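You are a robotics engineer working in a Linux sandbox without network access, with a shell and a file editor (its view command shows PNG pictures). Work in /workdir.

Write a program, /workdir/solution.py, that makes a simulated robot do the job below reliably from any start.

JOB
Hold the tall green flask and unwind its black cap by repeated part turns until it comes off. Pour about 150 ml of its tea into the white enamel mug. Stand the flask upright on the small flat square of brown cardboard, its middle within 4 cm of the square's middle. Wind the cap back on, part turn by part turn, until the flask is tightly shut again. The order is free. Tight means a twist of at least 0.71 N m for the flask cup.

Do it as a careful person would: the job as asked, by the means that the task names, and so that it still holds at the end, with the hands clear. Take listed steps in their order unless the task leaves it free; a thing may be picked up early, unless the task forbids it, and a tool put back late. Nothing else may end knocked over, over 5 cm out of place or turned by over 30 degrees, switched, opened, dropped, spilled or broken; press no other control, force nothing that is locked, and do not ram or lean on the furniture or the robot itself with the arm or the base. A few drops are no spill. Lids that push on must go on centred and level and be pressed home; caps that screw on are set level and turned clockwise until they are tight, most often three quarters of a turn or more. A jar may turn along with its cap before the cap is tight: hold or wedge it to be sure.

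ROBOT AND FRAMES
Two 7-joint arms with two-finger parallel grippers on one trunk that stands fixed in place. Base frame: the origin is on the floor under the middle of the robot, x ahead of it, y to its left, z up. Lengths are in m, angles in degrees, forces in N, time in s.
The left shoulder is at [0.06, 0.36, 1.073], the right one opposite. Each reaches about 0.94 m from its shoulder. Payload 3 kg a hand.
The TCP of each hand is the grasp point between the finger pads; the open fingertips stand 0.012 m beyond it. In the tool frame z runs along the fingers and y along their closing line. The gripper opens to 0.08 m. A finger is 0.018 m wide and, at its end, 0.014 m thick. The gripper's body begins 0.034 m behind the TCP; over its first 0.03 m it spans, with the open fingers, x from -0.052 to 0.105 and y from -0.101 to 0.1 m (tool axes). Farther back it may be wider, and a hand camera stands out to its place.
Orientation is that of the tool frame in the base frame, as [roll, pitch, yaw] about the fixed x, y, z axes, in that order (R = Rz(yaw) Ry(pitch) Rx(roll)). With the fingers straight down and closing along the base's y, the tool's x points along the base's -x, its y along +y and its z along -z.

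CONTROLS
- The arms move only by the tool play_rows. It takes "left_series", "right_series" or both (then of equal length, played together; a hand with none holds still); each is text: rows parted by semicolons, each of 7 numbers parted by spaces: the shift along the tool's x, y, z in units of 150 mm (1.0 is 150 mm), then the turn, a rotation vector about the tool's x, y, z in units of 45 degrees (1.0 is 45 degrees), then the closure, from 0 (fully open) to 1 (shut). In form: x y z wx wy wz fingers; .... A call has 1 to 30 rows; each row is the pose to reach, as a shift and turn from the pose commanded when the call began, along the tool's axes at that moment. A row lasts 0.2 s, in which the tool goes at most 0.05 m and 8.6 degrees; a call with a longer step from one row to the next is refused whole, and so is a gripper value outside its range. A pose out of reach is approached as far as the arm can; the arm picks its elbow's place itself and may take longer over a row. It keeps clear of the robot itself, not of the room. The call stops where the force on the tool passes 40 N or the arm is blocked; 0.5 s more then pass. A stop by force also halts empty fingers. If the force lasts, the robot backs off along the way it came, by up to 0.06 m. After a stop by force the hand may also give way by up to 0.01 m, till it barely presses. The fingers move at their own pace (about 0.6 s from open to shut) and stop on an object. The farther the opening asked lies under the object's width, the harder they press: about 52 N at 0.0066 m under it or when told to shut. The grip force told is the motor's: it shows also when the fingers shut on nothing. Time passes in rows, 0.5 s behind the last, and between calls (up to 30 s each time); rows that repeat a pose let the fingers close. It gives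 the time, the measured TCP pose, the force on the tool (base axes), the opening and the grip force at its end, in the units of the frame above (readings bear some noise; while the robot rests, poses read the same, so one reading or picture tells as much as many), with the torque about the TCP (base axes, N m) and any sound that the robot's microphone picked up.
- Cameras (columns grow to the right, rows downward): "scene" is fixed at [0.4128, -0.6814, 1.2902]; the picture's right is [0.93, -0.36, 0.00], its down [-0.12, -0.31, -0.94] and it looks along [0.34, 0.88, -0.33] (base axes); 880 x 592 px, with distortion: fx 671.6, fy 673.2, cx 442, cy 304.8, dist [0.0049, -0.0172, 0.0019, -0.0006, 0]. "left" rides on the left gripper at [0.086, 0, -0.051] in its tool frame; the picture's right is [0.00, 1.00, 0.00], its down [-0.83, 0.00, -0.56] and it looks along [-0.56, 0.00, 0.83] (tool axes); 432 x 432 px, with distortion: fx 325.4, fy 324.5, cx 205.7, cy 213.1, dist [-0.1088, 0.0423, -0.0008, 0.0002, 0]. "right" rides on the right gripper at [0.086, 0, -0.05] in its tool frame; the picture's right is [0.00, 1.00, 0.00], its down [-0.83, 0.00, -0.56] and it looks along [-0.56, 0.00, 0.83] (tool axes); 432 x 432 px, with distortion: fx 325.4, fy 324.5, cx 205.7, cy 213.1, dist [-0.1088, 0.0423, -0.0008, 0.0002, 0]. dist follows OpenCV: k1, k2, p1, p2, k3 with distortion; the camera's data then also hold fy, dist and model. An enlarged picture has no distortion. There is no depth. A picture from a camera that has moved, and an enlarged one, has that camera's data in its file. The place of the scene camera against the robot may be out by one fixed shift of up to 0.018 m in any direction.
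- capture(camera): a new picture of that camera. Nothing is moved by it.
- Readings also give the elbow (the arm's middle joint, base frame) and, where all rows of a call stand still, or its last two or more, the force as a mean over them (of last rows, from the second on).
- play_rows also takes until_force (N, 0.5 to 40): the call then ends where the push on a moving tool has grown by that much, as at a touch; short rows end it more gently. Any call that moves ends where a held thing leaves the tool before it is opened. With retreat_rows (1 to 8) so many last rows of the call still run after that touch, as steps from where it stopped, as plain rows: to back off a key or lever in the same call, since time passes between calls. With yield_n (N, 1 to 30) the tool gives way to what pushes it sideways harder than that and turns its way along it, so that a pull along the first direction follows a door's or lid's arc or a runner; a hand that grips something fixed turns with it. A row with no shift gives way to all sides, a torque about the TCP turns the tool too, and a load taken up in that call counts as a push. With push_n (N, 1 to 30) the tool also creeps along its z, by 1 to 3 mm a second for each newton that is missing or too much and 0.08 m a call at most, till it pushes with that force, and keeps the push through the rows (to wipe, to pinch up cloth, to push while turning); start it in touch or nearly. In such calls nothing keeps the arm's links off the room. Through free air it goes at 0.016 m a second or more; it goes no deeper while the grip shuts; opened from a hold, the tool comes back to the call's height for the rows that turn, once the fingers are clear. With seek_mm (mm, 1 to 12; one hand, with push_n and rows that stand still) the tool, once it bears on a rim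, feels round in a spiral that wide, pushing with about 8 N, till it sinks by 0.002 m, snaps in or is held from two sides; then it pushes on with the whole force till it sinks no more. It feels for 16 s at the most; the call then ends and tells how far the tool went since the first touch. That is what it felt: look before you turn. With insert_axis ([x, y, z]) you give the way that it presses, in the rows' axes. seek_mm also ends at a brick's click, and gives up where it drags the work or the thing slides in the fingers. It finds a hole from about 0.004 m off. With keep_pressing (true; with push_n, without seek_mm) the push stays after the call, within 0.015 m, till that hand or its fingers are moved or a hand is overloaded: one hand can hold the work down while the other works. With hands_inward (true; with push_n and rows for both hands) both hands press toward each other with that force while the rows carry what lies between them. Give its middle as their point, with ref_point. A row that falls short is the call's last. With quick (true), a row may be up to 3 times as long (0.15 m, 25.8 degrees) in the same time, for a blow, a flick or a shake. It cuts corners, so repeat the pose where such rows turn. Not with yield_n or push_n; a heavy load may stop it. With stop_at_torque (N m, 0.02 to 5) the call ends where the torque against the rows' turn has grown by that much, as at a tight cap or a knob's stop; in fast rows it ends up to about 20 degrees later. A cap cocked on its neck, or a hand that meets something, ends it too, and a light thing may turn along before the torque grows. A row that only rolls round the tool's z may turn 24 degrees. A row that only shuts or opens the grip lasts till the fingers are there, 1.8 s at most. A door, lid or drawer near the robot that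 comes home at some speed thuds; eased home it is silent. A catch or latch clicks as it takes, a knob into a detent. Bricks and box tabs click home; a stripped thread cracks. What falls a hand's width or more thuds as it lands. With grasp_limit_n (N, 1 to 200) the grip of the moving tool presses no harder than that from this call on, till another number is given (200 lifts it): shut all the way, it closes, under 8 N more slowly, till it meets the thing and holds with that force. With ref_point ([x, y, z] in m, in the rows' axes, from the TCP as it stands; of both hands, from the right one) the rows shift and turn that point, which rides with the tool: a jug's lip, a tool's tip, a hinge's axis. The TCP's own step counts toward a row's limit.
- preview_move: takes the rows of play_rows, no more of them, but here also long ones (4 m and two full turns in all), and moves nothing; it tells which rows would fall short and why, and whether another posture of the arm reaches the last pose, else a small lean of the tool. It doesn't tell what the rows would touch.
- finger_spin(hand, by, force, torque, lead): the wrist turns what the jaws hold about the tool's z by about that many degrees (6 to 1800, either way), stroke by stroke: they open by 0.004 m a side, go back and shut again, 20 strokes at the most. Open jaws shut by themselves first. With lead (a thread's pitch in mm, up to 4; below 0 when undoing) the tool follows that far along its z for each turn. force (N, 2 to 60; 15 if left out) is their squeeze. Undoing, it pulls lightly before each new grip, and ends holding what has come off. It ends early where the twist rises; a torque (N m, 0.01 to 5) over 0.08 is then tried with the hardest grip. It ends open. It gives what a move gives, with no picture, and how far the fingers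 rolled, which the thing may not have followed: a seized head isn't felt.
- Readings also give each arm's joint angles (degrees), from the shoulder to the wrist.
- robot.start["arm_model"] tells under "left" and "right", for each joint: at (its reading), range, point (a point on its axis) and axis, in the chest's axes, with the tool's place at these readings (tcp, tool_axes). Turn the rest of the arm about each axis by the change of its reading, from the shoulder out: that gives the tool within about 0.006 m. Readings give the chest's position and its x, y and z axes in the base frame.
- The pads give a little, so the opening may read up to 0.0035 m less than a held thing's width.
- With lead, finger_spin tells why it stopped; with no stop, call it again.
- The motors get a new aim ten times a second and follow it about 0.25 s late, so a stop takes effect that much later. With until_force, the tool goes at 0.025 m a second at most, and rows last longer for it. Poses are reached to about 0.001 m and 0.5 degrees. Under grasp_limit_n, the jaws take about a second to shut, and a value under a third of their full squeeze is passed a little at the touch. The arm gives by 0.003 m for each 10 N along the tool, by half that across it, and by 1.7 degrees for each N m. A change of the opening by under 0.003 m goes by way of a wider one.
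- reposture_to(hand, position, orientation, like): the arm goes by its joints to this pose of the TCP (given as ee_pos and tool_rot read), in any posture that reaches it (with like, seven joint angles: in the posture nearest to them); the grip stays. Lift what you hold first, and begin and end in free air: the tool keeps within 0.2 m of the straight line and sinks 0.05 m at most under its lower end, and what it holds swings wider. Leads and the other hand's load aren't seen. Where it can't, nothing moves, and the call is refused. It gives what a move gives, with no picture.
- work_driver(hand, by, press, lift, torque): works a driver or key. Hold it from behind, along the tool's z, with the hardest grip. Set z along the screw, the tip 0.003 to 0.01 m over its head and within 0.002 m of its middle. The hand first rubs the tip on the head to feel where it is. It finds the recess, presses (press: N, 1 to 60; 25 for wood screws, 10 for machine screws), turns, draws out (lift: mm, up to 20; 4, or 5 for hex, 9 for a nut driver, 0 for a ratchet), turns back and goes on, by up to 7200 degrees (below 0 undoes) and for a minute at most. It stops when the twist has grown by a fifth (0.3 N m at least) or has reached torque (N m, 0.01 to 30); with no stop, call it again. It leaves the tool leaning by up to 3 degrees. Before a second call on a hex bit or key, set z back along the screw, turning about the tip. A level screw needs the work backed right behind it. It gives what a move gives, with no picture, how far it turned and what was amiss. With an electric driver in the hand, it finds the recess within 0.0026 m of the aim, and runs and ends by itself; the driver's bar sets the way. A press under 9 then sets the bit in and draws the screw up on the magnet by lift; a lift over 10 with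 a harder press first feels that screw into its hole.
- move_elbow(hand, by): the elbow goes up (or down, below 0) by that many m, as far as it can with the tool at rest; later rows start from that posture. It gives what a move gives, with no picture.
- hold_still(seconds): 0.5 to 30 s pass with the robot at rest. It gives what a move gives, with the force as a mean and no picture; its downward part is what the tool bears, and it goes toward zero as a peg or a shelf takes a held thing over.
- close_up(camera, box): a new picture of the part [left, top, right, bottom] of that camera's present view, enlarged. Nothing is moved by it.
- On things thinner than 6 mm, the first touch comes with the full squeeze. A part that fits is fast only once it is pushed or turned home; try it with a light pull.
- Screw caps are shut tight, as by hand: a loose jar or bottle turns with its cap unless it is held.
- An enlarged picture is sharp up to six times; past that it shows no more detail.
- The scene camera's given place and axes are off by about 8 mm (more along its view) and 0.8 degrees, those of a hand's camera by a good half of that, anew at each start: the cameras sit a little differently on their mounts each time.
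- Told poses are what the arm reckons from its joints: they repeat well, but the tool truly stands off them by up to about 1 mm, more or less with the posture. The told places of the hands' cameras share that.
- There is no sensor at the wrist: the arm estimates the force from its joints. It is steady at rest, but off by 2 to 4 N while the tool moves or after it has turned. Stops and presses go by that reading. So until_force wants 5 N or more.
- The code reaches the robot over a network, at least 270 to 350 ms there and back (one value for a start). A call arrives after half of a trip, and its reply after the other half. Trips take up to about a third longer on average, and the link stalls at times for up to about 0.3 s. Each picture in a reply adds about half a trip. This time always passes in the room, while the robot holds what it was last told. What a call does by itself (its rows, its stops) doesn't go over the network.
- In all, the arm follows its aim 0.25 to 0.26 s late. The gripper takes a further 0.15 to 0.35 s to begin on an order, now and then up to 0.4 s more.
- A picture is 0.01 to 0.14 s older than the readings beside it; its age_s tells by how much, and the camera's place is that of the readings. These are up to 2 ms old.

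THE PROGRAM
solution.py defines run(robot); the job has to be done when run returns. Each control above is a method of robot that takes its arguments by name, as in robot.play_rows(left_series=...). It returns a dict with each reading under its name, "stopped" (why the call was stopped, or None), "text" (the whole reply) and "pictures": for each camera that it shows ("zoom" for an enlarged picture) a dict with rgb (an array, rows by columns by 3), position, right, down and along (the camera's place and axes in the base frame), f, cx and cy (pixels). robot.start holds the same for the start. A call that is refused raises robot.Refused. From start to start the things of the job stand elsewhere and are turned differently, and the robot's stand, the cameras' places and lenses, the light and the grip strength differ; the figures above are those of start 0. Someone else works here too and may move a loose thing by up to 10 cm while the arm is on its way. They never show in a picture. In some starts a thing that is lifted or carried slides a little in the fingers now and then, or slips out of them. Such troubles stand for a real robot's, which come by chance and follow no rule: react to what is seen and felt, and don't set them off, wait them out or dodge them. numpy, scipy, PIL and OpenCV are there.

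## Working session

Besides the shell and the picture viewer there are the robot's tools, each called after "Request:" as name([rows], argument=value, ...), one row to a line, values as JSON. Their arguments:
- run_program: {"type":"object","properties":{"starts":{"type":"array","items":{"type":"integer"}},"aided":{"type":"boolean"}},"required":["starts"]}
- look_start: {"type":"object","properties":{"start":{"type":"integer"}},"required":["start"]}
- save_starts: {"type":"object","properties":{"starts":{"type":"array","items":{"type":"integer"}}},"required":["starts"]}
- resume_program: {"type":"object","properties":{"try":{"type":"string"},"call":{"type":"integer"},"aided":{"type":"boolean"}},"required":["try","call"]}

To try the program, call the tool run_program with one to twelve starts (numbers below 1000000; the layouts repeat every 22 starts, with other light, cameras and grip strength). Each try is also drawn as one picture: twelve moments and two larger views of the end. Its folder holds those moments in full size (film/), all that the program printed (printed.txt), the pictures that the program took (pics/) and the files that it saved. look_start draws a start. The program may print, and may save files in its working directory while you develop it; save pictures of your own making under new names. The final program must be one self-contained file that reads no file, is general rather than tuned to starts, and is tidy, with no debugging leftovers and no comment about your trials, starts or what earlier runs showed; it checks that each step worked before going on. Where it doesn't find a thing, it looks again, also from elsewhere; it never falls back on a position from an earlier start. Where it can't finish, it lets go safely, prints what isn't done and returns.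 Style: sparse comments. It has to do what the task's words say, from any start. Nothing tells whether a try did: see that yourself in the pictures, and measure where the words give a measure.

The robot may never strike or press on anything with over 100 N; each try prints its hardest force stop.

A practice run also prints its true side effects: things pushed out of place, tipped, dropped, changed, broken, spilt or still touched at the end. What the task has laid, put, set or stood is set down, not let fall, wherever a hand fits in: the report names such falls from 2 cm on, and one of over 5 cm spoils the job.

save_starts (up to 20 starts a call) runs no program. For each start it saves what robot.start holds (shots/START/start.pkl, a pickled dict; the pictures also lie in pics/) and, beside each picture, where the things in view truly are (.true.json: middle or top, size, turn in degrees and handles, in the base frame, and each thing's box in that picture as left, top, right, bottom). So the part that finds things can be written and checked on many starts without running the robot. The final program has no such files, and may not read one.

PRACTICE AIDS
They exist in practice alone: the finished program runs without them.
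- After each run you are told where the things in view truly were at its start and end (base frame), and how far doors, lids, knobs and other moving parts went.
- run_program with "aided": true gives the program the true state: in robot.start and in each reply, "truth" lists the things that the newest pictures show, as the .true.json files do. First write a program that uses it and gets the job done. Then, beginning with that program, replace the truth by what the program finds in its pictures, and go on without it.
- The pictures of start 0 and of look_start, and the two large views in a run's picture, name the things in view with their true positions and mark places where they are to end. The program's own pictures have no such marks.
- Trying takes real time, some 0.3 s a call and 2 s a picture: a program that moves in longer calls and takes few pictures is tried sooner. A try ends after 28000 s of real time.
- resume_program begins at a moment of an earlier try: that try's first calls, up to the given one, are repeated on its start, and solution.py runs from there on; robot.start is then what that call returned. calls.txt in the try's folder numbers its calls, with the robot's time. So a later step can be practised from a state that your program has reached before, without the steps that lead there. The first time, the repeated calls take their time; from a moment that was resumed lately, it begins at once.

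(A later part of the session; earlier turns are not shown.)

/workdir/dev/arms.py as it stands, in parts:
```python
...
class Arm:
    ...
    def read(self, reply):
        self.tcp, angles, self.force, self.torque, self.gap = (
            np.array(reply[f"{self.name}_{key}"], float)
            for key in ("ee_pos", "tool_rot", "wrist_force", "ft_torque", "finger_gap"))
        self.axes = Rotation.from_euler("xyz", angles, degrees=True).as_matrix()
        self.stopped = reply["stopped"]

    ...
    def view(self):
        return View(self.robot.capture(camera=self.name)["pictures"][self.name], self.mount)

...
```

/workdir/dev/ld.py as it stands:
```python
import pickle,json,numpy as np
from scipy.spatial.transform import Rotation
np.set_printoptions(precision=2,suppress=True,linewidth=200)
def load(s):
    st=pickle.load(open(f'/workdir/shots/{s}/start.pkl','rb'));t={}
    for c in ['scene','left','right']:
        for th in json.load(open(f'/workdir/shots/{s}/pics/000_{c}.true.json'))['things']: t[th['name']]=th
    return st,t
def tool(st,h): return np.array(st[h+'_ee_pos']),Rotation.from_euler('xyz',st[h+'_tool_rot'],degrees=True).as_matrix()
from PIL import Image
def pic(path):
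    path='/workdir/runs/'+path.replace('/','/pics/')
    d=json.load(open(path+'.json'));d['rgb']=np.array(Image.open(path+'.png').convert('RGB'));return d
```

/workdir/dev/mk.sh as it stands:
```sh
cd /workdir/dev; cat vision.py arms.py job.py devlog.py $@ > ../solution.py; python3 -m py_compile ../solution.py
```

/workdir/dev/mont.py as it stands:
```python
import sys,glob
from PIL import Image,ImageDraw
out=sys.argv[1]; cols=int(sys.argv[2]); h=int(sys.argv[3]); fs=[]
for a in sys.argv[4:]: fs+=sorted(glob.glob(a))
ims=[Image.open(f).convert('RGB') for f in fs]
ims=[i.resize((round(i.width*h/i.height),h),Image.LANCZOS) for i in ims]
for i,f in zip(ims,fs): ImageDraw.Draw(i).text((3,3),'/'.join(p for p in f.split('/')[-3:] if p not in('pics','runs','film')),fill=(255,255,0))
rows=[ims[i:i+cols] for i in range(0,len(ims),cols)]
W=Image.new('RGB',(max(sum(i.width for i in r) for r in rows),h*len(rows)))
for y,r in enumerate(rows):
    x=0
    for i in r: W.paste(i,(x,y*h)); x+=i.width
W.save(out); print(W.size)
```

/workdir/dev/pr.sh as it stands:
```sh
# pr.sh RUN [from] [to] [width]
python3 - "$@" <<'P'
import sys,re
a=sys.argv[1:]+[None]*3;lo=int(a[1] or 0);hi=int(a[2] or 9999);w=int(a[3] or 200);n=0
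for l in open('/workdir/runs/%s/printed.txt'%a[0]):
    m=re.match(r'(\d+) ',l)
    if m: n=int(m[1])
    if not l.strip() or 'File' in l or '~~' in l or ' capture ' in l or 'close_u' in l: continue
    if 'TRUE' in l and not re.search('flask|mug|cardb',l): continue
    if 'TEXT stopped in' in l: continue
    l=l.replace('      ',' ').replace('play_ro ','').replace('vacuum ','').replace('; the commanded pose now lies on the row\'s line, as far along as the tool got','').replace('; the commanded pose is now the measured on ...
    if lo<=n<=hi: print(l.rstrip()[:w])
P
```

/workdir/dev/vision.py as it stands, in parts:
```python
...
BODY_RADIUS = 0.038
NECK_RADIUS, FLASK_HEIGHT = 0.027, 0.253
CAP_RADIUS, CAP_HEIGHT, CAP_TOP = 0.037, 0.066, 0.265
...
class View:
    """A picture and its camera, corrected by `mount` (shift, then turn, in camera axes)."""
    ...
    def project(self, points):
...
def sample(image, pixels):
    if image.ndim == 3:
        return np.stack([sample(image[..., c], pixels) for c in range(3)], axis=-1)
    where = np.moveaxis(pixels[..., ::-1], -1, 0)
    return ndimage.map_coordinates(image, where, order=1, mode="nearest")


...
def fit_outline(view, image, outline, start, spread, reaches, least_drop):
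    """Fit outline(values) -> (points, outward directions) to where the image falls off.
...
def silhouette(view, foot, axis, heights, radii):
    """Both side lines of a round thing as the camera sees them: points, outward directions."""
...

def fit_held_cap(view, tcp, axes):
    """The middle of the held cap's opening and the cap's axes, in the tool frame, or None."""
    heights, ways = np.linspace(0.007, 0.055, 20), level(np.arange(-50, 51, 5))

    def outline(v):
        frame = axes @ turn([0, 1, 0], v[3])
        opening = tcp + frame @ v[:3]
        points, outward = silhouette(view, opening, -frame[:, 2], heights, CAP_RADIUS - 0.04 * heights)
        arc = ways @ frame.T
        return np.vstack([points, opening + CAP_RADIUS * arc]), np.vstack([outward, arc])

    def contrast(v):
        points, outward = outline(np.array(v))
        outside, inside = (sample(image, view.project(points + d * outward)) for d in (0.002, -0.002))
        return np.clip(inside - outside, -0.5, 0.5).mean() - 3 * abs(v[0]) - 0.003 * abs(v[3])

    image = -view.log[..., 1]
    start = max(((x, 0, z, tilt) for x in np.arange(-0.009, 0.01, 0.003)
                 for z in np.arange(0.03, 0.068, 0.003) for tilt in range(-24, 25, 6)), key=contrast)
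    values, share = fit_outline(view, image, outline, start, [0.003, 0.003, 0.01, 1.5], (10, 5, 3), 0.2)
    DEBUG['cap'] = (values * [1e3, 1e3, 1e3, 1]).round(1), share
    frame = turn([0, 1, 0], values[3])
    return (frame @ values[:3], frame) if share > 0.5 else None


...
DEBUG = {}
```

```bash
cd /workdir; for r in 17 9; do echo == $r; grep -E '^##|SETB|STOPP|TEXT' runs/015_start$r/printed.txt | cut -c1-150; done; grep 'TRUE vacuum' runs/015_start17/printed.txt | cut -c20-
```

```text
== 17
## STEP survey None None None
## STEP uncap [ 0.67 -0.13  0.8 ] [ 0.794 -0.138  0.879] [0.864 0.002 0.804]
## flask 0 (array([ 0.6631, -0.1122,  0.8   ]), array([ 0., -0.,  1.])) (array([0.3, 0.1]), np.float64(0.9791666666666666))
## refresh [ 0.798 -0.13   0.879] [0.87] None 0.4509
## flask 1 (array([ 0.6616, -0.1177,  0.8   ]), array([ 0., -0.,  1.])) (array([-0.1, -0.7]), np.float64(1.0))
## refresh [ 0.798 -0.132  0.879] [0.93] None 0.4006
## flask 2 (array([ 0.6613, -0.1195,  0.8   ]), array([ 0., -0.,  1.])) (array([ 0.3, -0.4]), np.float64(1.0))
## refresh [ 0.798 -0.132  0.879] [0.88] None 0.2407
      STOPPED stopped in row 4 (right hand): the force on the tool changed by as much as was asked; the commanded pose now lies on the row's line, as 
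      TEXT stopped in row 4 (right hand): the force on the tool changed by as much as was asked; the commanded pose now lies on the row's line, as far
## rest -0.0
## lean 4
## firm 0.0105
## pull 0.0002
## pull 0.0
## pull 0.0003
## pull 0.0003
## pull 0.0048
## cap (array([ 4. , -0.4, 35.4, -7.4]), np.float64(0.6065573770491803))
## STEP pour [ 0.6613 -0.1195  0.8   ] [ 0.794 -0.138  0.879] [0.864 0.002 0.804]
## firm 0.4136
      STOPPED stopped in row 6 (right hand): the force on the tool changed by as much as was asked; the commanded pose now lies on the row's line, as 
      TEXT stopped in row 6 (right hand): the force on the tool changed by as much as was asked; the commanded pose now lies on the row's line, as far
## flask 1 (array([ 0.6624, -0.1169,  0.8   ]), array([ 0., -0.,  1.])) (array([ 0.2, -0.4]), np.float64(0.9791666666666666))
## refresh [ 0.8   -0.132  0.879] [0.79] None 0.2291
## flask 2 (array([ 0.6619, -0.1177,  0.8   ]), array([ 0., -0.,  1.])) (array([ 0.2, -0.4]), np.float64(0.9791666666666666))
## refresh [ 0.798 -0.132  0.879] [0.82] None 0.2154
## mug [ 0.8001 -0.1331  0.8778] [0.96]
## firm 0.0092
## tea 0.0 0.0 (0.0655, 0.01, 35) 0.95
## firm 0.0626
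SETBACK the flask slid in the fingers
## firm 0.0093
## mug [ 0.8    -0.1327  0.8778] [0.92]
## firm 0.0091
## tea 0 0.0 (0.066, 0.01, 33) 0.9333
## firm 0.064
SETBACK the flask slid in the fingers
## firm 0.0184
## mug [ 0.8001 -0.1327  0.8777] [0.92]
## firm 0.019
## tea 0 0.0 (0.066, 0.01, 33) 0.925
## firm 0.0734
SETBACK the flask slid in the fingers
## firm 0.0187
## mug [ 0.8001 -0.1325  0.8779] [0.89]
## firm 0.0188
## tea 0 0.0 (0.0665, 0.01, 33) 0.9417
## firm 0.0738
SETBACK the flask slid in the fingers
== 9
## STEP survey None None None
## STEP uncap [ 0.62 -0.13  0.8 ] [ 0.742 -0.14   0.879] [ 0.648 -0.006  0.804]
## flask 0 (array([ 0.6252, -0.1164,  0.8   ]), array([0., 0., 1.])) (array([0.3, 0.4]), np.float64(1.0))
## refresh [ 0.746 -0.134  0.879] [0.65] None 0.2152
## flask 1 (array([ 0.6234, -0.1212,  0.8   ]), array([ 0., -0.,  1.])) (array([0.5, 0.5]), np.float64(1.0))
## refresh [ 0.748 -0.134  0.879] [0.89] None 0.1458
## flask 2 (array([ 0.6232, -0.1227,  0.8   ]), array([ 0., -0.,  1.])) (array([0.4, 0.1]), np.float64(1.0))
## refresh [ 0.748 -0.134  0.879] [0.99] None 0.0321
## firm 0.0034
## firm 0.0051
      STOPPED stopped in row 10 (right hand): the force on the tool changed by as much as was asked; the commanded pose now lies on the row's line, as
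      TEXT stopped in row 10 (right hand): the force on the tool changed by as much as was asked; the commanded pose now lies on the row's line, as fa
## rest 0.0001
## lean 0
## firm 0.0044
## pull 0.0009
## pull 0.0009
## pull 0.0011
## pull 0.0016
## pull 0.0042
## cap (array([ 0.8, -0.4, 40.3,  1.3]), np.float64(0.7666666666666667))
## STEP pour [ 0.6232 -0.1227  0.8   ] [ 0.742 -0.14   0.879] [ 0.648 -0.006  0.804]
## firm 0.6709
      STOPPED stopped in row 4 (right hand): the force on the tool changed by as much as was asked; the commanded pose now lies on the row's line, as 
      TEXT stopped in row 4 (right hand): the force on the tool changed by as much as was asked; the commanded pose now lies on the row's line, as far
## flask 1 (array([0.6512, 0.0003, 0.8   ]), array([ 0., -0.,  1.])) (array([0.6, 0.7]), np.float64(0.9583333333333334))
## refresh None [0.26] None 0.1219
## flask 2 (array([ 0.6505, -0.0014,  0.8   ]), array([ 0., -0.,  1.])) (array([0.5, 0.3]), np.float64(0.9166666666666666))
## refresh None [0.14] None 0.0301
## mug [ 0.7446 -0.1351  0.878 ] [0.79]
## firm 0.0304
SETBACK the flask slid in the fingers
## firm 0.0304
      STOPPED stopped in row 10 (right hand): the force on the tool changed by as much as was asked; the commanded pose now lies on the row's line, as
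      TEXT stopped in row 10 (right hand): the force on the tool changed by as much as was asked; the commanded pose now lies on the row's line, as fa
## flask 1 (array([ 0.6423, -0.0789,  0.8   ]), array([ 0.0264, -0.0583,  0.998 ])) (array([ 1.5, -3.3]), np.float64(1.0))
## refresh [ 0.7466 -0.1351  0.879 ] [0.58] None 0.1308
## flask 2 (array([ 0.642 , -0.0787,  0.8   ]), array([ 0.0249, -0.0594,  0.9979])) (array([ 1.4, -3.4]), np.float64(1.0))
## refresh None [0.5] None 0.0528
## mug [ 0.7449 -0.1356  0.8771] [0.88]
## firm 0.0075
## tea 0.0 0.0 (0.063, 0.0, 35) 0.9167
## firm 0.0567
SETBACK the flask slid in the fingers
## firm 0.0077
## mug [ 0.7448 -0.1355  0.8772] [0.88]
## firm 0.0084
## tea 0 0.0 (0.0665, 0.0, 35) 0.9167
## firm 0.0541
SETBACK the flask slid in the fingers
## firm 0.008
## mug [ 0.7448 -0.1353  0.8773] [0.88]
## firm 0.0083
## tea 0 0.0 (0.0545, 0.0, 39) 0.925
## firm 0.057
SETBACK the flask slid in the fingers
lask [0.661, -0.12, 0.926] 168.0 0 
lask [0.661, -0.12, 0.927] 168.0 0 inhand [-22.7  -0.    6. ]
lask [0.654, -0.114, 0.929] 169.0 4 inhand [-22.6   0.6   6. ]
lask [0.653, -0.114, 0.929] 169.0 4 inhand [-22.5  -0.2   5.5]
lask [0.654, -0.115, 0.928] 169.0 4 inhand [-23.5   0.5   5.5]
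lask [0.654, -0.114, 0.929] 169.0 4 inhand [-22.7  -0.1   5.8]
lask [0.654, -0.115, 0.928] 169.0 4 inhand [-23.5  -0.1   5.6]
lask [0.655, -0.114, 0.929] 169.0 4 inhand [-22.7  -0.1   6.8]
lask [0.655, -0.114, 0.928] 169.0 4 inhand [-23.5  -0.1   6.8]
lask [0.654, -0.114, 0.929] 169.0 4 inhand [-22.7  -0.4   5.6]
lask [0.655, -0.114, 0.928] 169.0 4 inhand [-23.4   0.2   6.6]
lask [0.655, -0.114, 0.929] 169.0 4 inhand [-22.8   0.3   6.5]
lask [0.655, -0.114, 0.928] 169.0 4 inhand [-23.4   0.2   6.6]
lask [0.654, -0.114, 0.928] 169.0 4 inhand [-23.5  -0.1   6. ]
lask [0.654, -0.114, 0.929] 169.0 4 inhand [-22.8   0.6   5.8]
lask [0.661, -0.12, 0.931] 169.0 1 inhand [-23.2   0.5   6.3]
lask [0.661, -0.118, 0.927] 169.0 0 inhand [-22.7  -0.3   6.6]
lask [0.662, -0.118, 0.926] 169.0 0 
lask [0.662, -0.119, 0.926] 168.0 0 inhand [-24.3   0.4   5. ]
lask [0.662, -0.119, 0.927] 168.0 0 inhand [-23.3   0.4   5.1]
lask [0.662, -0.119, 0.926] 168.0 0 inhand [-24.3   0.4   5.1]
lask [0.702, -0.074, 0.943] 171.0 0 inhand [-23.3   0.4   4.9]
lask [0.701, -0.074, 0.942] 171.0 0 inhand [-24.3  -0.5   4.4]
lask [0.701, -0.074, 0.943] 171.0 0 inhand [-23.3  -0.5   4.4]
lask [0.683, -0.063, 0.92] -168.0 65 inhand [-23.6   0.4   5.3]
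lask [0.683, -0.063, 0.921] -168.0 66 inhand [-23.2  -0.5   5.3]
lask [0.702, -0.073, 0.943] 170.0 1 inhand [-23.5  -0.2   5.2]
lask [0.702, -0.073, 0.942] 170.0 1 inhand [-24.    0.4   5.6]
lask [0.701, -0.073, 0.942] 170.0 1 inhand [-24.   -0.5   5.1]
lask [0.683, -0.063, 0.922] -168.0 65 inhand [-24.    0.2   4.8]
lask [0.683, -0.063, 0.921] -168.0 66 inhand [-24.4   1.1   4.8]
lask [0.701, -0.073, 0.94] 168.0 1 inhand [-25.2  -0.    5.8]
lask [0.701, -0.074, 0.94] 168.0 1 inhand [-25.2   0.5   5. ]
lask [0.702, -0.073, 0.94] 168.0 0 inhand [-25.2   0.8   6.3]
lask [0.702, -0.073, 0.942] 168.0 1 inhand [-24.5  -0.4   5.6]
lask [0.683, -0.061, 0.921] -171.0 65 inhand [-25.4   0.1   6.2]
lask [0.682, -0.061, 0.92] -171.0 65 inhand [-26.6   0.7   5.7]
lask [0.702, -0.072, 0.941] 168.0 1 inhand [-24.4  -0.    5.8]
lask [0.702, -0.072, 0.941] 168.0 0 inhand [-24.4  -0.    5.8]
lask [0.701, -0.074, 0.942] 168.0 1 inhand [-24.4   0.1   5. ]
lask [0.701, -0.073, 0.942] 168.0 1 inhand [-24.4  -0.4   5.9]
lask [0.683, -0.061, 0.921] -171.0 65 inhand [-24.3  -0.3   5.8]
lask [0.683, -0.061, 0.92] -171.0 65 inhand [-24.7   0.6   5.8]
lask [0.702, -0.073, 0.942] 168.0 0 inhand [-24.8   0.2   5.5]
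```

```bash
cd /workdir; ls runs/015_start0/pics | grep right.png | tr '\n' ' '; grep -n capture runs/015_start0/printed.txt | cut -d: -f2- | tr '\n' ' '; echo; grep 'TRUE vacuum' runs/015_start9/printed.txt | cut -c20- | sed -n '14,40p'
```

```text
000_right.png 002_right.png 005_right.png 007_right.png 011_right.png 014_right.png 016_right.png 018_right.png 022_right.png 046_right.png 052_right.png 054_right.png 058_right.png 063_right.png 067_right.png 069_right.png 073_right.png 077_right.png 079_right.png 083_right.png 086_right.png 089_right.png 092_right.png 096_right.png 2 capture {'camera': 'right'} 4 capture {'camera': 'right'} 6 capture {'camera': 'right'} 9 capture {'camera': 'right'} 11 capture {'camera': 'right'} 13 capture {'camera': 'right'} 15 capture {'camera': 'right'} 18 capture {'camera': 'right'} 33 capture {'camera': 'left'} 35 capture {'camera': 'right'} 40 capture {'camera': 'right'} 42 capture {'camera': 'right'} 45 capture {'camera': 'right'} 49 capture {'camera': 'right'} 52 capture {'camera': 'right'} 54 capture {'camera': 'right'} 57 capture {'camera': 'right'} 60 capture {'camera': 'right'} 62 capture {'camera': 'right'} 65 capture {'camera': 'right'} 68 capture {'camera': 'right'} 70 capture {'camera': 'right'} 73 capture {'camera': 'right'} 76 capture {'camera': 'right'} 
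lask [0.649, -0.002, 0.93] 168.0 0 inhand [-24.5  -0.3  10.7]
lask [0.65, -0.002, 0.93] 168.0 0 inhand [-24.5   0.4  10.9]
lask [0.644, -0.079, 0.943] 163.0 0 inhand [-22.5  -0.5   5. ]
lask [0.644, -0.079, 0.93] 163.0 0 inhand [-22.4  -0.3   4.9]
lask [0.646, -0.083, 0.929] 161.0 2 
lask [0.645, -0.087, 0.928] 160.0 4 
lask [0.645, -0.08, 0.945] 161.0 1 inhand [-21.9   0.7   5.3]
lask [0.628, -0.069, 0.924] 173.0 65 inhand [-21.8  -0.6   5.1]
lask [0.628, -0.069, 0.923] 173.0 65 inhand [-22.2   0.3   5.1]
lask [0.645, -0.079, 0.944] 161.0 1 inhand [-22.1   0.4   5.5]
lask [0.645, -0.079, 0.945] 161.0 1 inhand [-21.1   0.4   5.5]
lask [0.645, -0.079, 0.944] 161.0 1 inhand [-22.1   0.4   5.5]
lask [0.645, -0.079, 0.945] 161.0 1 inhand [-22.    0.3   5.6]
lask [0.628, -0.069, 0.923] 172.0 65 inhand [-21.8   0.1   5.4]
lask [0.628, -0.069, 0.923] 173.0 65 inhand [-21.8   0.1   5.4]
lask [0.645, -0.079, 0.945] 161.0 1 inhand [-21.5   0.4   5.5]
lask [0.645, -0.08, 0.945] 160.0 1 inhand [-21.5   0.1   5. ]
lask [0.645, -0.079, 0.945] 160.0 1 inhand [-21.5  -0.4   5.8]
lask [0.628, -0.069, 0.924] 173.0 65 inhand [-21.2   0.2   5.1]
lask [0.645, -0.079, 0.944] 161.0 0 inhand [-22.1   0.5   5.5]
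```

```bash
cd /workdir; rm -f pics/a.png; P=runs/015_start0/pics; Q=runs/012_start17/pics; python3 dev/mont.py pics/a.png 4 330 $P/011_right.png $P/022_right.png $P/046_right.png $P/058_right.png $P/063_right.png $P/067_right.png $Q/038_right.png $Q/046_right.png
```

```text
(1320, 660)
```

View /workdir/pics/a.png

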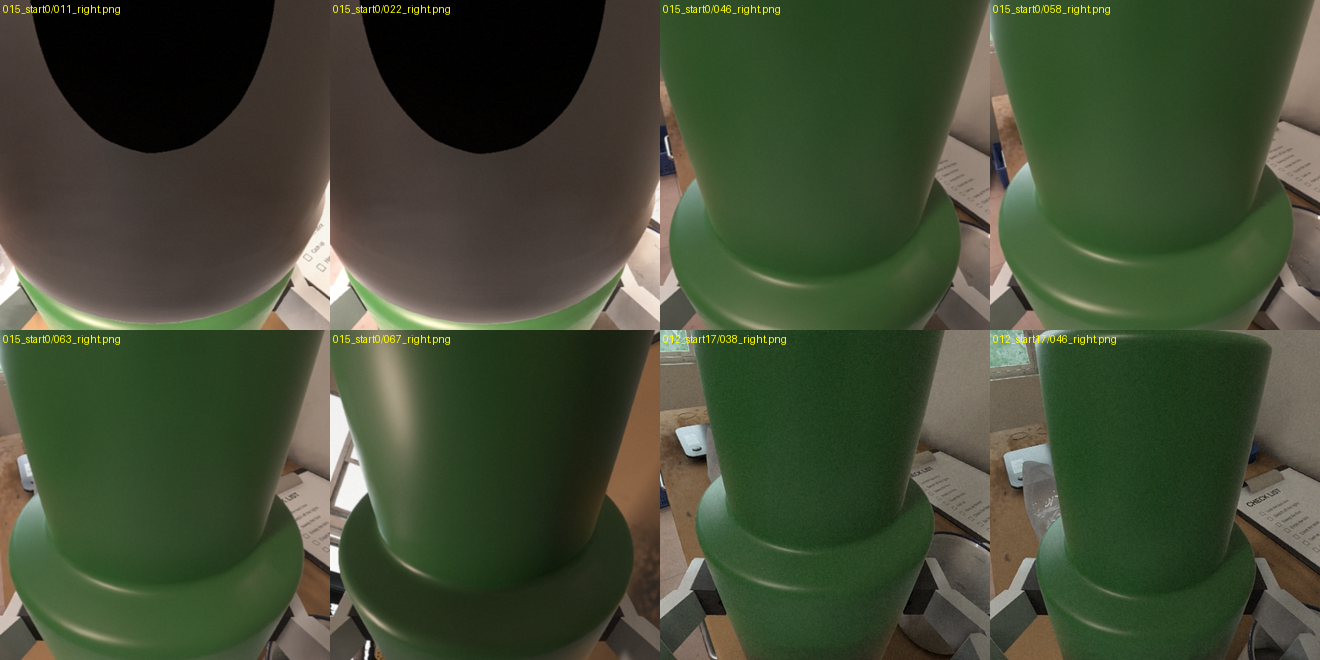

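```bash
cd /workdir; sh dev/pr.sh 015_start9 30 56 190 | grep -v -E 'cup|refresh|mug'
```

```text
30  L t57.9 [0.6497,-0.0053,1.0447] [179.8,-0.2,105.9] F[5.4,-0.1,0.1] T[-0.12,0.05,-0.18] gap 0.0731 60 q[27,27,6,84,-3,68,-40] | R F[-3.1,1.1,-2.8] T[-0.03,0.11,0.07] 0.0717
 TRUE flask [0.649, -0.002, 0.93] 168.0 0 inhand [-24.7  -0.4  10.5]
 TRUE cardboard scrap [0.65, 0.0, 0.802] 103.0 0
31  L t59.1 [0.6494,-0.005,1.0463] [179.7,-0.2,105.9] F[6.5,-0.3,-6.4] T[-0.21,-0.09,-0.26] gap 0.0731 60 q[27,27,6,84,-4,69,-40] | R F[-4.5,0.9,0.3] T[-0.08,0.1,-0.03] 0.0717
 TRUE flask [0.649, -0.001, 0.932] 168.0 0 inhand [-24.   -0.5  10.9]
## pull 0.0016
32  L t63.4 [0.6487,-0.0055,1.0459] [179.8,-0.2,106.0] F[3.7,2.1,0.3] T[-0.12,-0.07,-0.11] gap 0.0731 61 q[26,27,8,84,-4,69,-40] | R F[-2.5,-0.8,-3.4] T[-0.12,0.01,0.05] 0.0717
 TRUE flask [0.649, -0.002, 0.93] 168.0 0 inhand [-24.5  -0.3  10.7]
33  L t64.7 [0.6486,-0.0051,1.0501] [179.8,-0.2,105.9] F[3.4,1.5,-0.9] T[-0.19,-0.01,-0.25] gap 0.0731 60 q[26,27,8,84,-4,69,-40] | R F[-3.1,0.5,-2.5] T[-0.18,0.09,0.01] 0.0717
 TRUE flask [0.65, -0.002, 0.93] 168.0 0 inhand [-24.5   0.4  10.9]
## pull 0.0042
## cap (array([ 0.8, -0.4, 40.3,  1.3]), np.float64(0.7666666666666667))
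35 {'until_force': 15} L t68.7 [0.6487,-0.0063,1.1131] [-180.0,-0.2,105.8] F[1.0,-0.6,-0.5] T[-0.12,0.1,-0.08] gap 0.0731 60 q[26,26,8,76,-4,78,-40] | R F[-0.4,-0.4,-2.7] T[-0.06,0.16,0.08] 
## STEP pour [ 0.6232 -0.1227  0.8   ] [ 0.742 -0.14   0.879] [ 0.648 -0.006  0.804]
## firm 0.6709
37 {'until_force': 8} R t70.7 [0.6461,-0.012,0.9544] [-71.4,-90.0,-43.3] F[0.2,0.0,-3.2] T[-0.05,-0.03,0.06] gap 0.0717 51 q[9,29,13,119,128,63,22]
 STOPPED stopped in row 4 (right hand): the force on the tool changed by as much as was asked
38  R t72.5 [0.6462,-0.012,0.9546] [111.7,-90.0,133.6] F[0.6,0.1,-0.5] T[0.06,-0.02,0.03] gap 0.0801 0 q[9,29,13,119,128,63,22]
 TRUE cardboard scrap [0.651, 0.0, 0.802] 103.0 0
39  R t75.0 [0.6096,-0.0891,0.9544] [-51.1,-90.0,-63.6] F[0.1,3.1,-2.6] T[0.27,-0.07,-0.09] gap 0.0801 0 q[3,22,10,131,122,71,21]
## flask 1 (array([0.6512, 0.0003, 0.8   ]), array([ 0., -0.,  1.])) (array([0.6, 0.7]), np.float64(0.9583333333333334))
41  R t76.9 [0.6243,-0.0606,0.9498] [86.2,-90.0,159.5] F[0.4,0.9,-0.1] T[0.1,-0.03,-0.14] gap 0.0801 0 q[5,25,11,126,124,68,21]
## flask 2 (array([ 0.6505, -0.0014,  0.8   ]), array([ 0., -0.,  1.])) (array([0.5, 0.3]), np.float64(0.9166666666666666))
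43  R t79.6 [0.6484,-0.0069,0.9498] [115.3,-90.0,130.5] F[0.6,1.1,-1.0] T[0.0,-0.14,0.03] gap 0.0801 0 q[8,30,13,117,127,63,21]
44  R t81.5 [0.6486,-0.0065,0.9501] [-82.9,-90.0,-31.4] F[0.5,1.1,-1.1] T[0.01,-0.11,0.01] gap 0.0717 60 q[8,30,13,117,127,63,21]
 TRUE cardboard scrap [0.65, 0.0, 0.802] 103.0 0
46  L t85.8 [0.6885,0.0967,1.1553] [141.2,-10.3,3.8] F[-1.5,0.6,-0.8] T[-0.2,-0.2,0.29] gap 0.0731 60 q[-4,11,22,102,38,51,-183] | R F[0.5,1.2,-0.7] T[0.05,-0.1,-0.04] 0.0717
48  R t88.4 [0.642,-0.0836,0.9655] [-48.3,-90.0,-70.9] F[0.3,2.6,-6.6] T[-0.15,0.04,0.0] gap 0.0717 60 q[3,23,11,126,127,66,21]
 TRUE flask [0.644, -0.079, 0.943] 163.0 0 inhand [-22.5  -0.5   5. ]
## firm 0.0304
SETBACK the flask slid in the fingers
## firm 0.0304
51 {'until_force': 8} R t92.3 [0.6419,-0.0834,0.9524] [30.8,-90.0,-150.4] F[0.5,-0.5,-4.1] T[0.19,-0.03,0.09] gap 0.0717 60 q[3,25,11,126,128,67,20]
 STOPPED stopped in row 10 (right hand): the force on the tool changed by as much as was asked
 TRUE flask [0.644, -0.079, 0.93] 163.0 0 inhand [-22.4  -0.3   4.9]
 TRUE cardboard scrap [0.651, 0.0, 0.802] 103.0 0
52  R t93.7 [0.6421,-0.084,0.9528] [-148.4,-90.0,28.7] F[0.3,-1.6,-1.7] T[0.21,-0.03,0.02] gap 0.0801 0 q[3,25,11,126,128,67,20]
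 TRUE flask [0.646, -0.083, 0.929] 161.0 2
53  R t96.2 [0.5996,-0.1574,0.9522] [-144.5,-90.0,24.9] F[0.3,0.0,-2.2] T[0.29,-0.14,-0.08] gap 0.0801 0 q[-3,18,8,137,121,74,20]
 TRUE flask [0.645, -0.087, 0.928] 160.0 4
## flask 1 (array([ 0.6423, -0.0789,  0.8   ]), array([ 0.0264, -0.0583,  0.998 ])) (array([ 1.5, -3.3]), np.float64(1.0))
55  R t98.2 [0.6138,-0.1446,0.9465] [-52.1,-86.6,-67.0] F[-0.2,-1.0,-1.4] T[0.22,-0.01,-0.05] gap 0.0801 0 q[-2,22,9,134,122,76,22]
## flask 2 (array([ 0.642 , -0.0787,  0.8   ]), array([ 0.0249, -0.0594,  0.9979])) (array([ 1.4, -3.4]), np.float64(1.0))
```

```bash
cd /workdir/dev; cat >> ld.py <<'P'
import re,glob,os
def shots(run,cam):
    "captures of a hand camera in a run: (name, picture, tcp, axes, inhand truth)"
    names=sorted(os.path.basename(p)[:-4] for p in glob.glob(f'/workdir/runs/{run}/pics/*_{cam}.png'))[1:]
    out=[];pose=None;tr=None
    for l in open(f'/workdir/runs/{run}/printed.txt'):
        m=re.search(r' %s t[\d.]+ (\[.*?\]) (\[.*?\])'%cam[0].upper(),l)
        if m: pose=np.array(eval(m[1])),Rotation.from_euler('xyz',eval(m[2]),degrees=True).as_matrix()
        if ('TRUE vacuum' if cam=='right' else 'TRUE flask cup') in l: tr=l.strip()[10:]
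        if re.match(r"\d+ capture {'camera': '%s'"%cam,l):
            n=names[len(out)];out.append((n,pic(f'{run}/{n}'),*(pose or (None,None)),tr))
    return out
P
cat > t10.py <<'P'
from vision import *
from ld import *
CAL=pickle.load(open('cal.pkl','rb'))
ims=[]
for n,p,tcp,axes,tr in shots('015_start0','right'):
    if n[:3] not in('014','063'):continue
    v=View(p,CAL[0]['right']);im=cv2.resize(p['rgb'],None,fx=1.5,fy=1.5)
    foot=tcp+axes@[-0.15,0,0.0055];print(tr)
    a=np.radians(np.arange(0,360,5))
    for h,r,c in((0.197,0.038,(255,0,0)),(0.207,0.027,(255,255,0)),(0.23,0.027,(0,255,255)),(0.18,0.038,(255,0,255))):
        for q in v.project(foot+np.c_[h+0*a,r*np.cos(a),r*np.sin(a)]@axes.T): cv2.circle(im,tuple((q*1.5).astype(int).tolist()),2,c,-1)
    ims.append(im)
Image.fromarray(np.hstack(ims)).save('../pics/b.png')
P
rm -f ../pics/b.png; python3 t10.py
```

```text
m flask [0.784, 0.022, 0.941] -80.0 1 inhand [-24.   -0.3   5. ]
m flask [0.753, -0.025, 0.947] -80.0 1 inhand [-20.6   0.8   6.1]
```

View /workdir/pics/b.png

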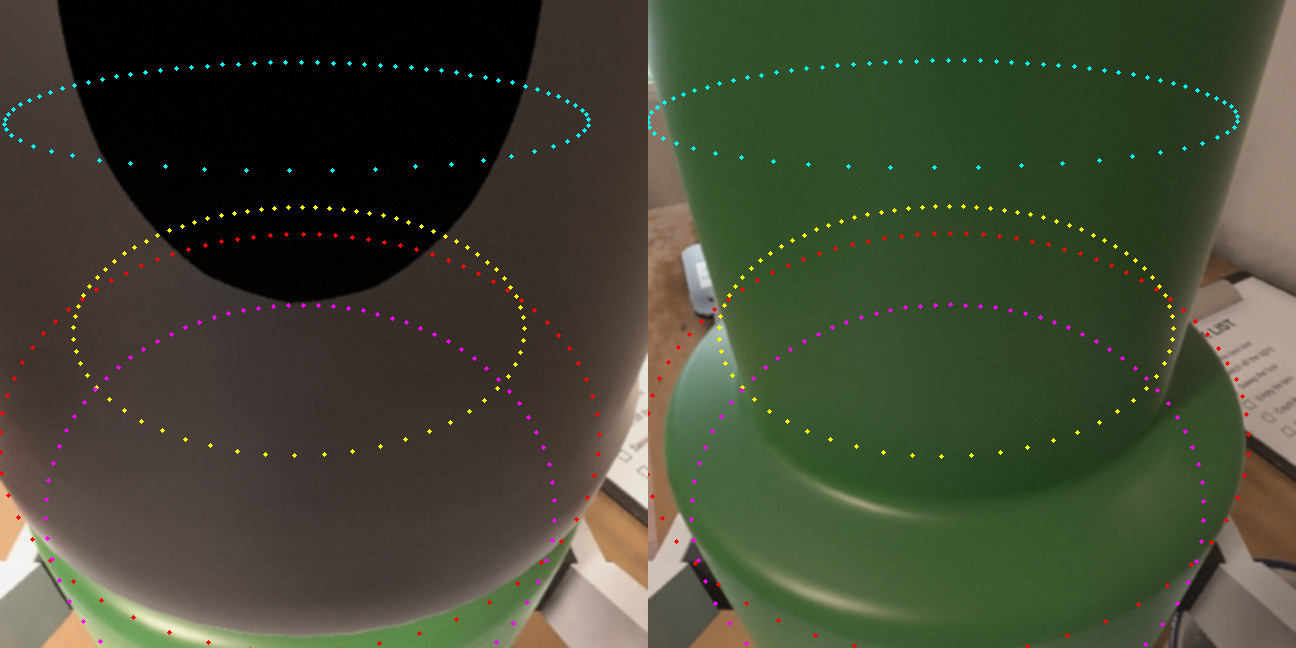

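```bash
cd /workdir/dev; python3 - <<'P'
s=open('vision.py').read()
s=s.replace('''def fit_held_cap(''','''def fit_held_flask(view, tcp, axes, capped):
    """The middle of the held flask's shoulder in the tool frame, or None."""
    around = np.radians(np.arange(-60, 61, 5) if capped else np.r_[-125:-70:5, 75:130:5])
    ways = np.c_[0 * around, np.sin(around), -np.cos(around)] @ axes.T
    heights = np.linspace(-0.022, -0.012, 6) if capped else np.linspace(0.018, 0.04, 10)

    def outline(v):
        middle = tcp + axes @ v
        points, outward = silhouette(view, middle, axes[:, 0], heights, BODY_RADIUS if capped else NECK_RADIUS)
        arc = middle + CAP_RADIUS * ways + capped * (CAP_TOP - CAP_HEIGHT - SHOULDER_HEIGHT) * axes[:, 0]
        return np.vstack([points, arc]), np.vstack([outward, -ways if capped else ways])

    def contrast(v):
        points, outward = outline(np.array(v))
        outside, inside = (sample(image, view.project(points + d * outward)) for d in (0.002, -0.002))
        return (inside - outside).mean()

    image = np.clip(view.green, -0.1, 0.25)
    start = max(((x, y, z) for x in np.arange(0.016, 0.056, 0.002) for y in (-0.002, 0, 0.002)
                 for z in np.arange(-0.002, 0.02, 0.002)), key=contrast)
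    middle, share = fit_outline(view, image, outline, start, 0.01, (12, 6), 0.06)
    DEBUG['held'] = (middle * 1000).round(1), round(float(share), 2), round(float(contrast(middle)), 2)
    return middle if contrast(middle) > 0.1 else None


def fit_held_cap(''')
s=s.replace("NECK_RADIUS, FLASK_HEIGHT = 0.027, 0.253","SHOULDER_HEIGHT, NECK_RADIUS, FLASK_HEIGHT = 0.194, 0.0285, 0.253")
open('vision.py','w').write(s)
P
cat > t10.py <<'P'
from vision import *
from ld import *
import time
CAL=pickle.load(open('cal.pkl','rb'))
for run in ('015_start0','015_start17','015_start9','012_start17'):
  for n,p,tcp,axes,tr in shots(run,'right')[:22]:
    if 'inhand' not in tr:continue
    v=View(p,CAL[int(run[9:])]['right']);capped=bool(v.green[200,216]<0.1);t=time.time()
    r=fit_held_flask(v,tcp,axes,capped);T=np.array(tr.split('inhand')[1].strip(' []').split(),float)+[67.5,0,0]
    print(run,n,capped,*DEBUG['held'],'true',T,'%.2f'%(time.time()-t))
P
python3 t10.py
```

```text
015_start0 014_right True [43.4  0.5  5.1] 0.59 0.22 true [43.5 -0.3  5. ] 0.14
015_start0 016_right True [41.1 -0.1  6. ] 0.43 0.25 true [43.6  0.7  4.5] 0.14
015_start0 018_right True [43.3  0.7  4.9] 0.6 0.21 true [44.   0.   5.1] 0.14
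015_start0 022_right True [44.2  0.5  5.1] 0.62 0.2 true [43.5  0.5  4.8] 0.15
015_start0 046_right False [43.5  0.1  6.6] 0.62 0.2 true [43.5  0.   4.6] 0.13
015_start0 058_right False [46.5  1.   9.1] 0.6 0.19 true [47.   0.3  5.8] 0.13
015_start0 063_right False [47.2  1.   9.3] 0.62 0.19 true [46.9  0.8  6.1] 0.13
015_start0 067_right False [47.1  0.6  8.9] 0.45 0.14 true [47.5 -0.3  5.7] 0.13
015_start0 069_right False [47.5  1.   9. ] 0.62 0.19 true [47.5  0.3  6.4] 0.14
015_start0 073_right False [47.1  1.   9.2] 0.6 0.19 true [47.4  0.2  6.4] 0.13
015_start0 077_right False [49.4  0.   9.7] 0.38 0.11 true [47.4 -0.3  5.5] 0.14
015_start0 079_right False [47.3  0.2  9.3] 0.41 0.18 true [47.3  0.3  5.9] 0.15
015_start0 083_right False [46.9  0.9  9.3] 0.6 0.19 true [46.9  0.2  6.1] 0.13
015_start0 086_right False [47.7  1.5  9.3] 0.4 0.14 true [47.9 -0.4  5.9] 0.14
015_start0 089_right False [46.5  0.6  9.1] 0.66 0.19 true [47.2  0.3  6.3] 0.13
015_start0 092_right False [47.3  1.4  8.7] 0.5 0.19 true [47.5  0.4  6.4] 0.13
015_start17 015_right True [46.1  0.4  5. ] 0.7 0.22 true [44.9  0.6  6. ] 0.14
015_start17 039_right False [45.9  0.1  9. ] 0.45 0.21 true [44.7  0.6  5.8] 0.15
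015_start17 051_right False [40.4  1.   6.3] 0.52 0.17 true [43.2  0.4  5. ] 0.14
015_start17 056_right False [40.8  1.   5.7] 0.6 0.17 true [44.2  0.4  4.9] 0.14
015_start17 060_right False [48.8  0.4  7.2] 0.4 0.16 true [43.9  0.4  5.3] 0.13
015_start17 062_right False [47.4  0.4  7.7] 0.5 0.17 true [44.  -0.2  5.2] 0.13
015_start17 067_right False [44.1  1.2  6.8] 0.45 0.2 true [43.5  0.4  5.6] 0.13
015_start17 071_right False [46.8  2.3  7.3] 0.33 0.16 true [43.5  0.2  4.8] 0.13
015_start17 073_right False [45.5  0.3  8.1] 0.6 0.18 true [42.3  0.   5.8] 0.13
015_start17 077_right False [39.5  0.   6.2] 0.71 0.17 true [43.  -0.4  5.6] 0.13
015_start17 080_right False [47.8  0.8  9.4] 0.43 0.16 true [42.1  0.1  6.2] 0.14
015_start17 083_right False [45.8 -0.5  7.9] 0.62 0.19 true [43.1  0.   5.8] 0.14
015_start17 086_right False [40.  -0.1  7.7] 0.45 0.19 true [43.1  0.1  5. ] 0.13
015_start17 090_right False [48.  -0.4  8.6] 0.4 0.16 true [43.2 -0.3  5.8] 0.14
015_start9 019_right True [45.   0.3  5.7] 0.58 0.19 true [43.8  0.3  6.3] 0.14
015_start9 021_right True [44.7  0.6  5.6] 0.7 0.2 true [43.6  0.   6.9] 0.14
015_start9 024_right True [44.6  0.8  5.6] 0.58 0.19 true [43.2 -0.3  6.7] 0.14
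015_start9 048_right False [42.2  1.1 13.1] 0.54 0.2 true [43.   0.4 10.9] 0.13
015_start9 053_right False [34.7  1.9 22.7] 0.14 0.03 true [43.   0.4 10.9] 0.13
015_start9 055_right False [46.7  0.6 18.8] 0.12 0.02 true [43.   0.4 10.9] 0.13
015_start9 059_right False [44.1  0.2  7. ] 0.29 0.1 true [43.   0.4 10.9] 0.14
015_start9 064_right False [41.7  0.1  7.6] 0.37 0.13 true [45.  -0.5  5. ] 0.14
015_start9 065_right False [42.   0.1  7.7] 0.37 0.14 true [45.  -0.5  5. ] 0.13
015_start9 080_right False [36.5  0.1  6.5] 0.35 0.1 true [45.6  0.7  5.3] 0.14
015_start9 084_right False [43.7 -0.2  7.1] 0.47 0.13 true [45.7 -0.6  5.1] 0.14
015_start9 087_right False [42.5 -0.8  7. ] 0.37 0.11 true [45.4  0.4  5.5] 0.14
015_start9 090_right False [41.2 -0.3  7. ] 0.37 0.11 true [45.5  0.3  5.6] 0.13
015_start9 094_right False [45.3  0.   7.5] 0.44 0.14 true [45.7  0.1  5.4] 0.13
012_start17 012_right True [45.1  0.9  9.4] 0.68 0.22 true [43.3 -0.2  9.7] 0.13
012_start17 038_right False [43.4  1.3 13. ] 0.48 0.2 true [43.4  0.   9.9] 0.13
012_start17 046_right False [22.   2.1 11.1] 0.36 0.18 true [26.9 -0.6  0. ] 0.13
012_start17 092_right False [28.1  0.6  1.7] 0.6 0.25 true [26.4  0.1  7.4] 0.13
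```

```bash
cd /workdir/dev; cat > t11.py <<'P'
from vision import *
from ld import *
rows=[[],[],[]]
for n in ('015_start17/056','015_start17/060','015_start17/080','015_start9/059','015_start9/080'):
    p=pic(n+'_right');v=View(p)
    g2=v.log[...,1]-0.5*(v.log[...,0]+v.log[...,2])
    for r,im in zip(rows,(p['rgb'],v.green,g2)):
        if im.ndim==2: im=cv2.applyColorMap(np.uint8(np.clip((im+0.3)/1.0,0,1)*255),cv2.COLORMAP_JET)[...,::-1]
        r.append(cv2.resize(np.ascontiguousarray(im),(260,260)))
Image.fromarray(np.vstack([np.hstack(r) for r in rows])).save('../pics/b.png')
P
rm -f ../pics/b.png; python3 t11.py
```

```text
(no output)
```

View /workdir/pics/b.png

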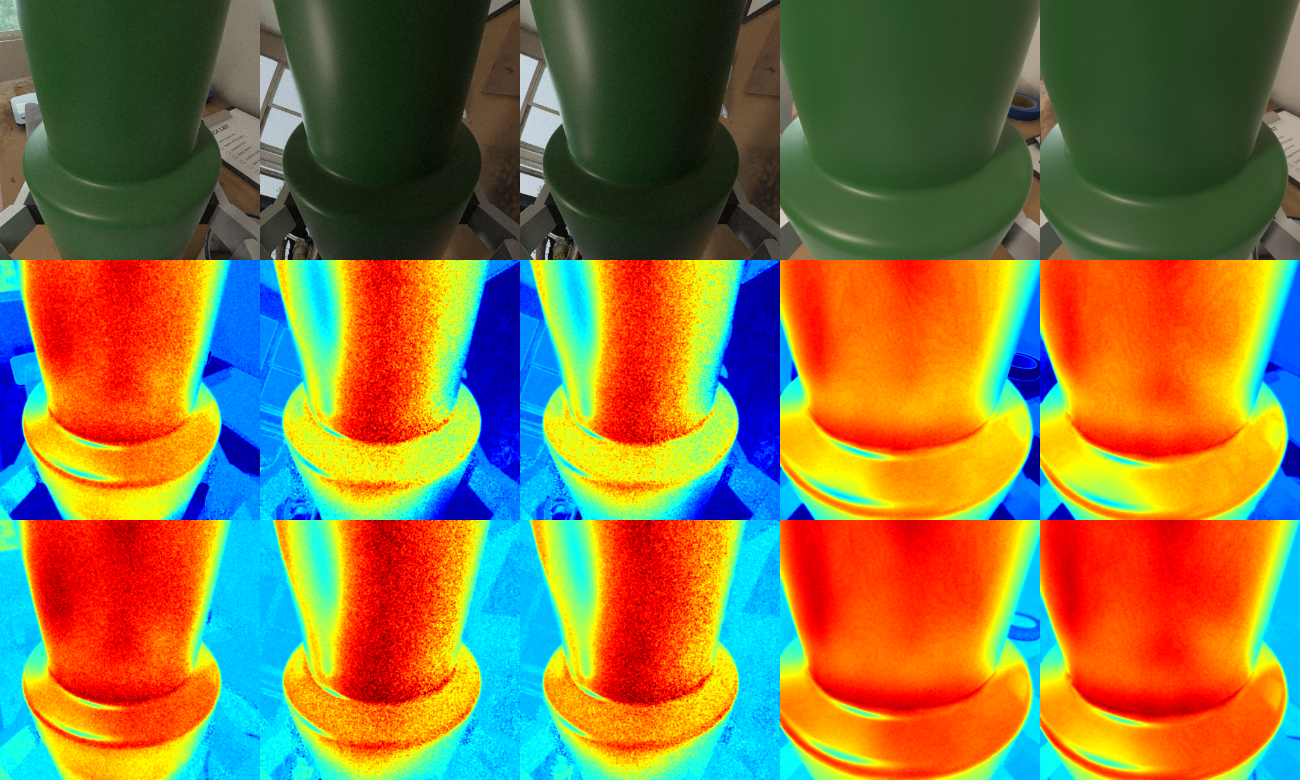

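```bash
cd /workdir/dev; cat > t11.py <<'P'
from vision import *
from ld import *
CAL=pickle.load(open('cal.pkl','rb'))
ims=[]
for run,ns in (('015_start0','046 058 063 069'),('015_start17','039 051 056 067 073'),('015_start9','048 064 080 087'),('012_start17','038 092')):
  for n,p,tcp,axes,tr in shots(run,'right'):
    if n[:3] not in ns:continue
    view=View(p,CAL[int(run[9:])]['right']);T=(np.array(tr.split('inhand')[1].strip(' []').split(),float)+[67.5,0,0])/1e3
    image=cv2.GaussianBlur(view.green,(0,0),1.2)
    around=np.radians(np.r_[-120:-60:5,65:125:5]);ways=np.c_[0*around,np.sin(around),-np.cos(around)]@axes.T
    m=lambda v:tcp+axes@(T+[0,v[1],0])
    o1=lambda v:silhouette(view,m(v),axes[:,0],np.linspace(0.02,0.04,10),v[0])
    o2=lambda v:silhouette(view,m(v),axes[:,0],np.linspace(-0.02,-0.004,10),v[0])
    o3=lambda v:(m(v)+v[2]*axes[:,0]+v[0]*ways,ways)
    R=[fit_outline(view,image,o,s,0.01,(25,10,4),0.05) for o,s in((o1,[0.027,0]),(o2,[0.038,0]),(o3,[0.037,0,0]))]
    print(run,n,*[(r[0]*1e3,round(float(r[1]),2)) for r in R])
    if n[:3] in '063 056 080':
        im=p['rgb'].copy()
        for o,r in zip((o1,o2,o3),R):
            for q in view.project(o(r[0])[0]): cv2.circle(im,tuple(q.astype(int).tolist()),1,(255,0,0),-1)
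        ims.append(im)
Image.fromarray(np.hstack(ims)).save('../pics/b.png')
P
rm -f ../pics/b.png; python3 t11.py
```

```text
015_start0 046_right (array([27.59,  0.09]), 1.0) (array([38.28,  0.19]), 0.75) (array([37.55,  0.14, -1.77]), 0.67)
015_start0 058_right (array([26.83,  0.72]), 0.94) (array([37.69,  0.55]), 0.55) (array([36.37,  0.48, -3.15]), 0.0)
015_start0 063_right (array([26.99,  0.3 ]), 1.0) (array([37.7 , -0.26]), 0.5) (array([36.61, -0.28, -3.66]), 0.0)
015_start0 069_right (array([27.32,  0.73]), 0.89) (array([38.21,  0.18]), 0.5) (array([37.46,  0.27, -3.34]), 0.67)
015_start17 039_right (array([27.51, -0.3 ]), 0.95) (array([37.8 , -0.28]), 0.5) (array([37.96, -0.43, -8.65]), 0.25)
015_start17 051_right (array([27.52,  0.71]), 0.95) (array([37.92,  0.41]), 0.45) (array([37.73,  0.18, -0.33]), 0.79)
015_start17 056_right (array([27.66,  0.56]), 0.9) (array([38.09,  0.17]), 0.45) (array([37.42, -0.18, -0.07]), 0.83)
015_start17 067_right (array([27.81,  0.82]), 0.95) (array([38.22,  0.55]), 0.45) (array([33.25, -0.13, 11.96]), 0.21)
015_start17 073_right (array([27.74,  0.24]), 0.75) (array([38.14,  0.29]), 0.45) (array([36.44,  0.16, -2.31]), 0.0)
015_start9 048_right (array([27.51,  0.65]), 0.89) (array([38.01,  0.42]), 0.5) (array([37.71,  0.17, -1.51]), 0.46)
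015_start9 064_right (array([27.1 ,  0.64]), 1.0) (array([37.48,  0.31]), 0.3) (array([36.8 ,  0.12, -4.19]), 0.0)
015_start9 080_right (array([27.73, -0.69]), 0.9) (array([38.3, -0.5]), 0.6) (array([37.54, -0.57, -5.68]), 0.0)
015_start9 087_right (array([27.69, -1.22]), 1.0) (array([38.02, -1.31]), 0.4) (array([36.04, -0.66, -2.88]), 0.0)
012_start17 038_right (array([27.35,  1.51]), 0.95) (array([37.78,  0.84]), 0.45) (array([36.93,  0.19,  0.68]), 0.75)
012_start17 092_right (array([30.8 , -0.63]), 0.55) (array([41.21,  0.54]), 1.0) (array([30.95, -0.02, 32.35]), 0.25)
```

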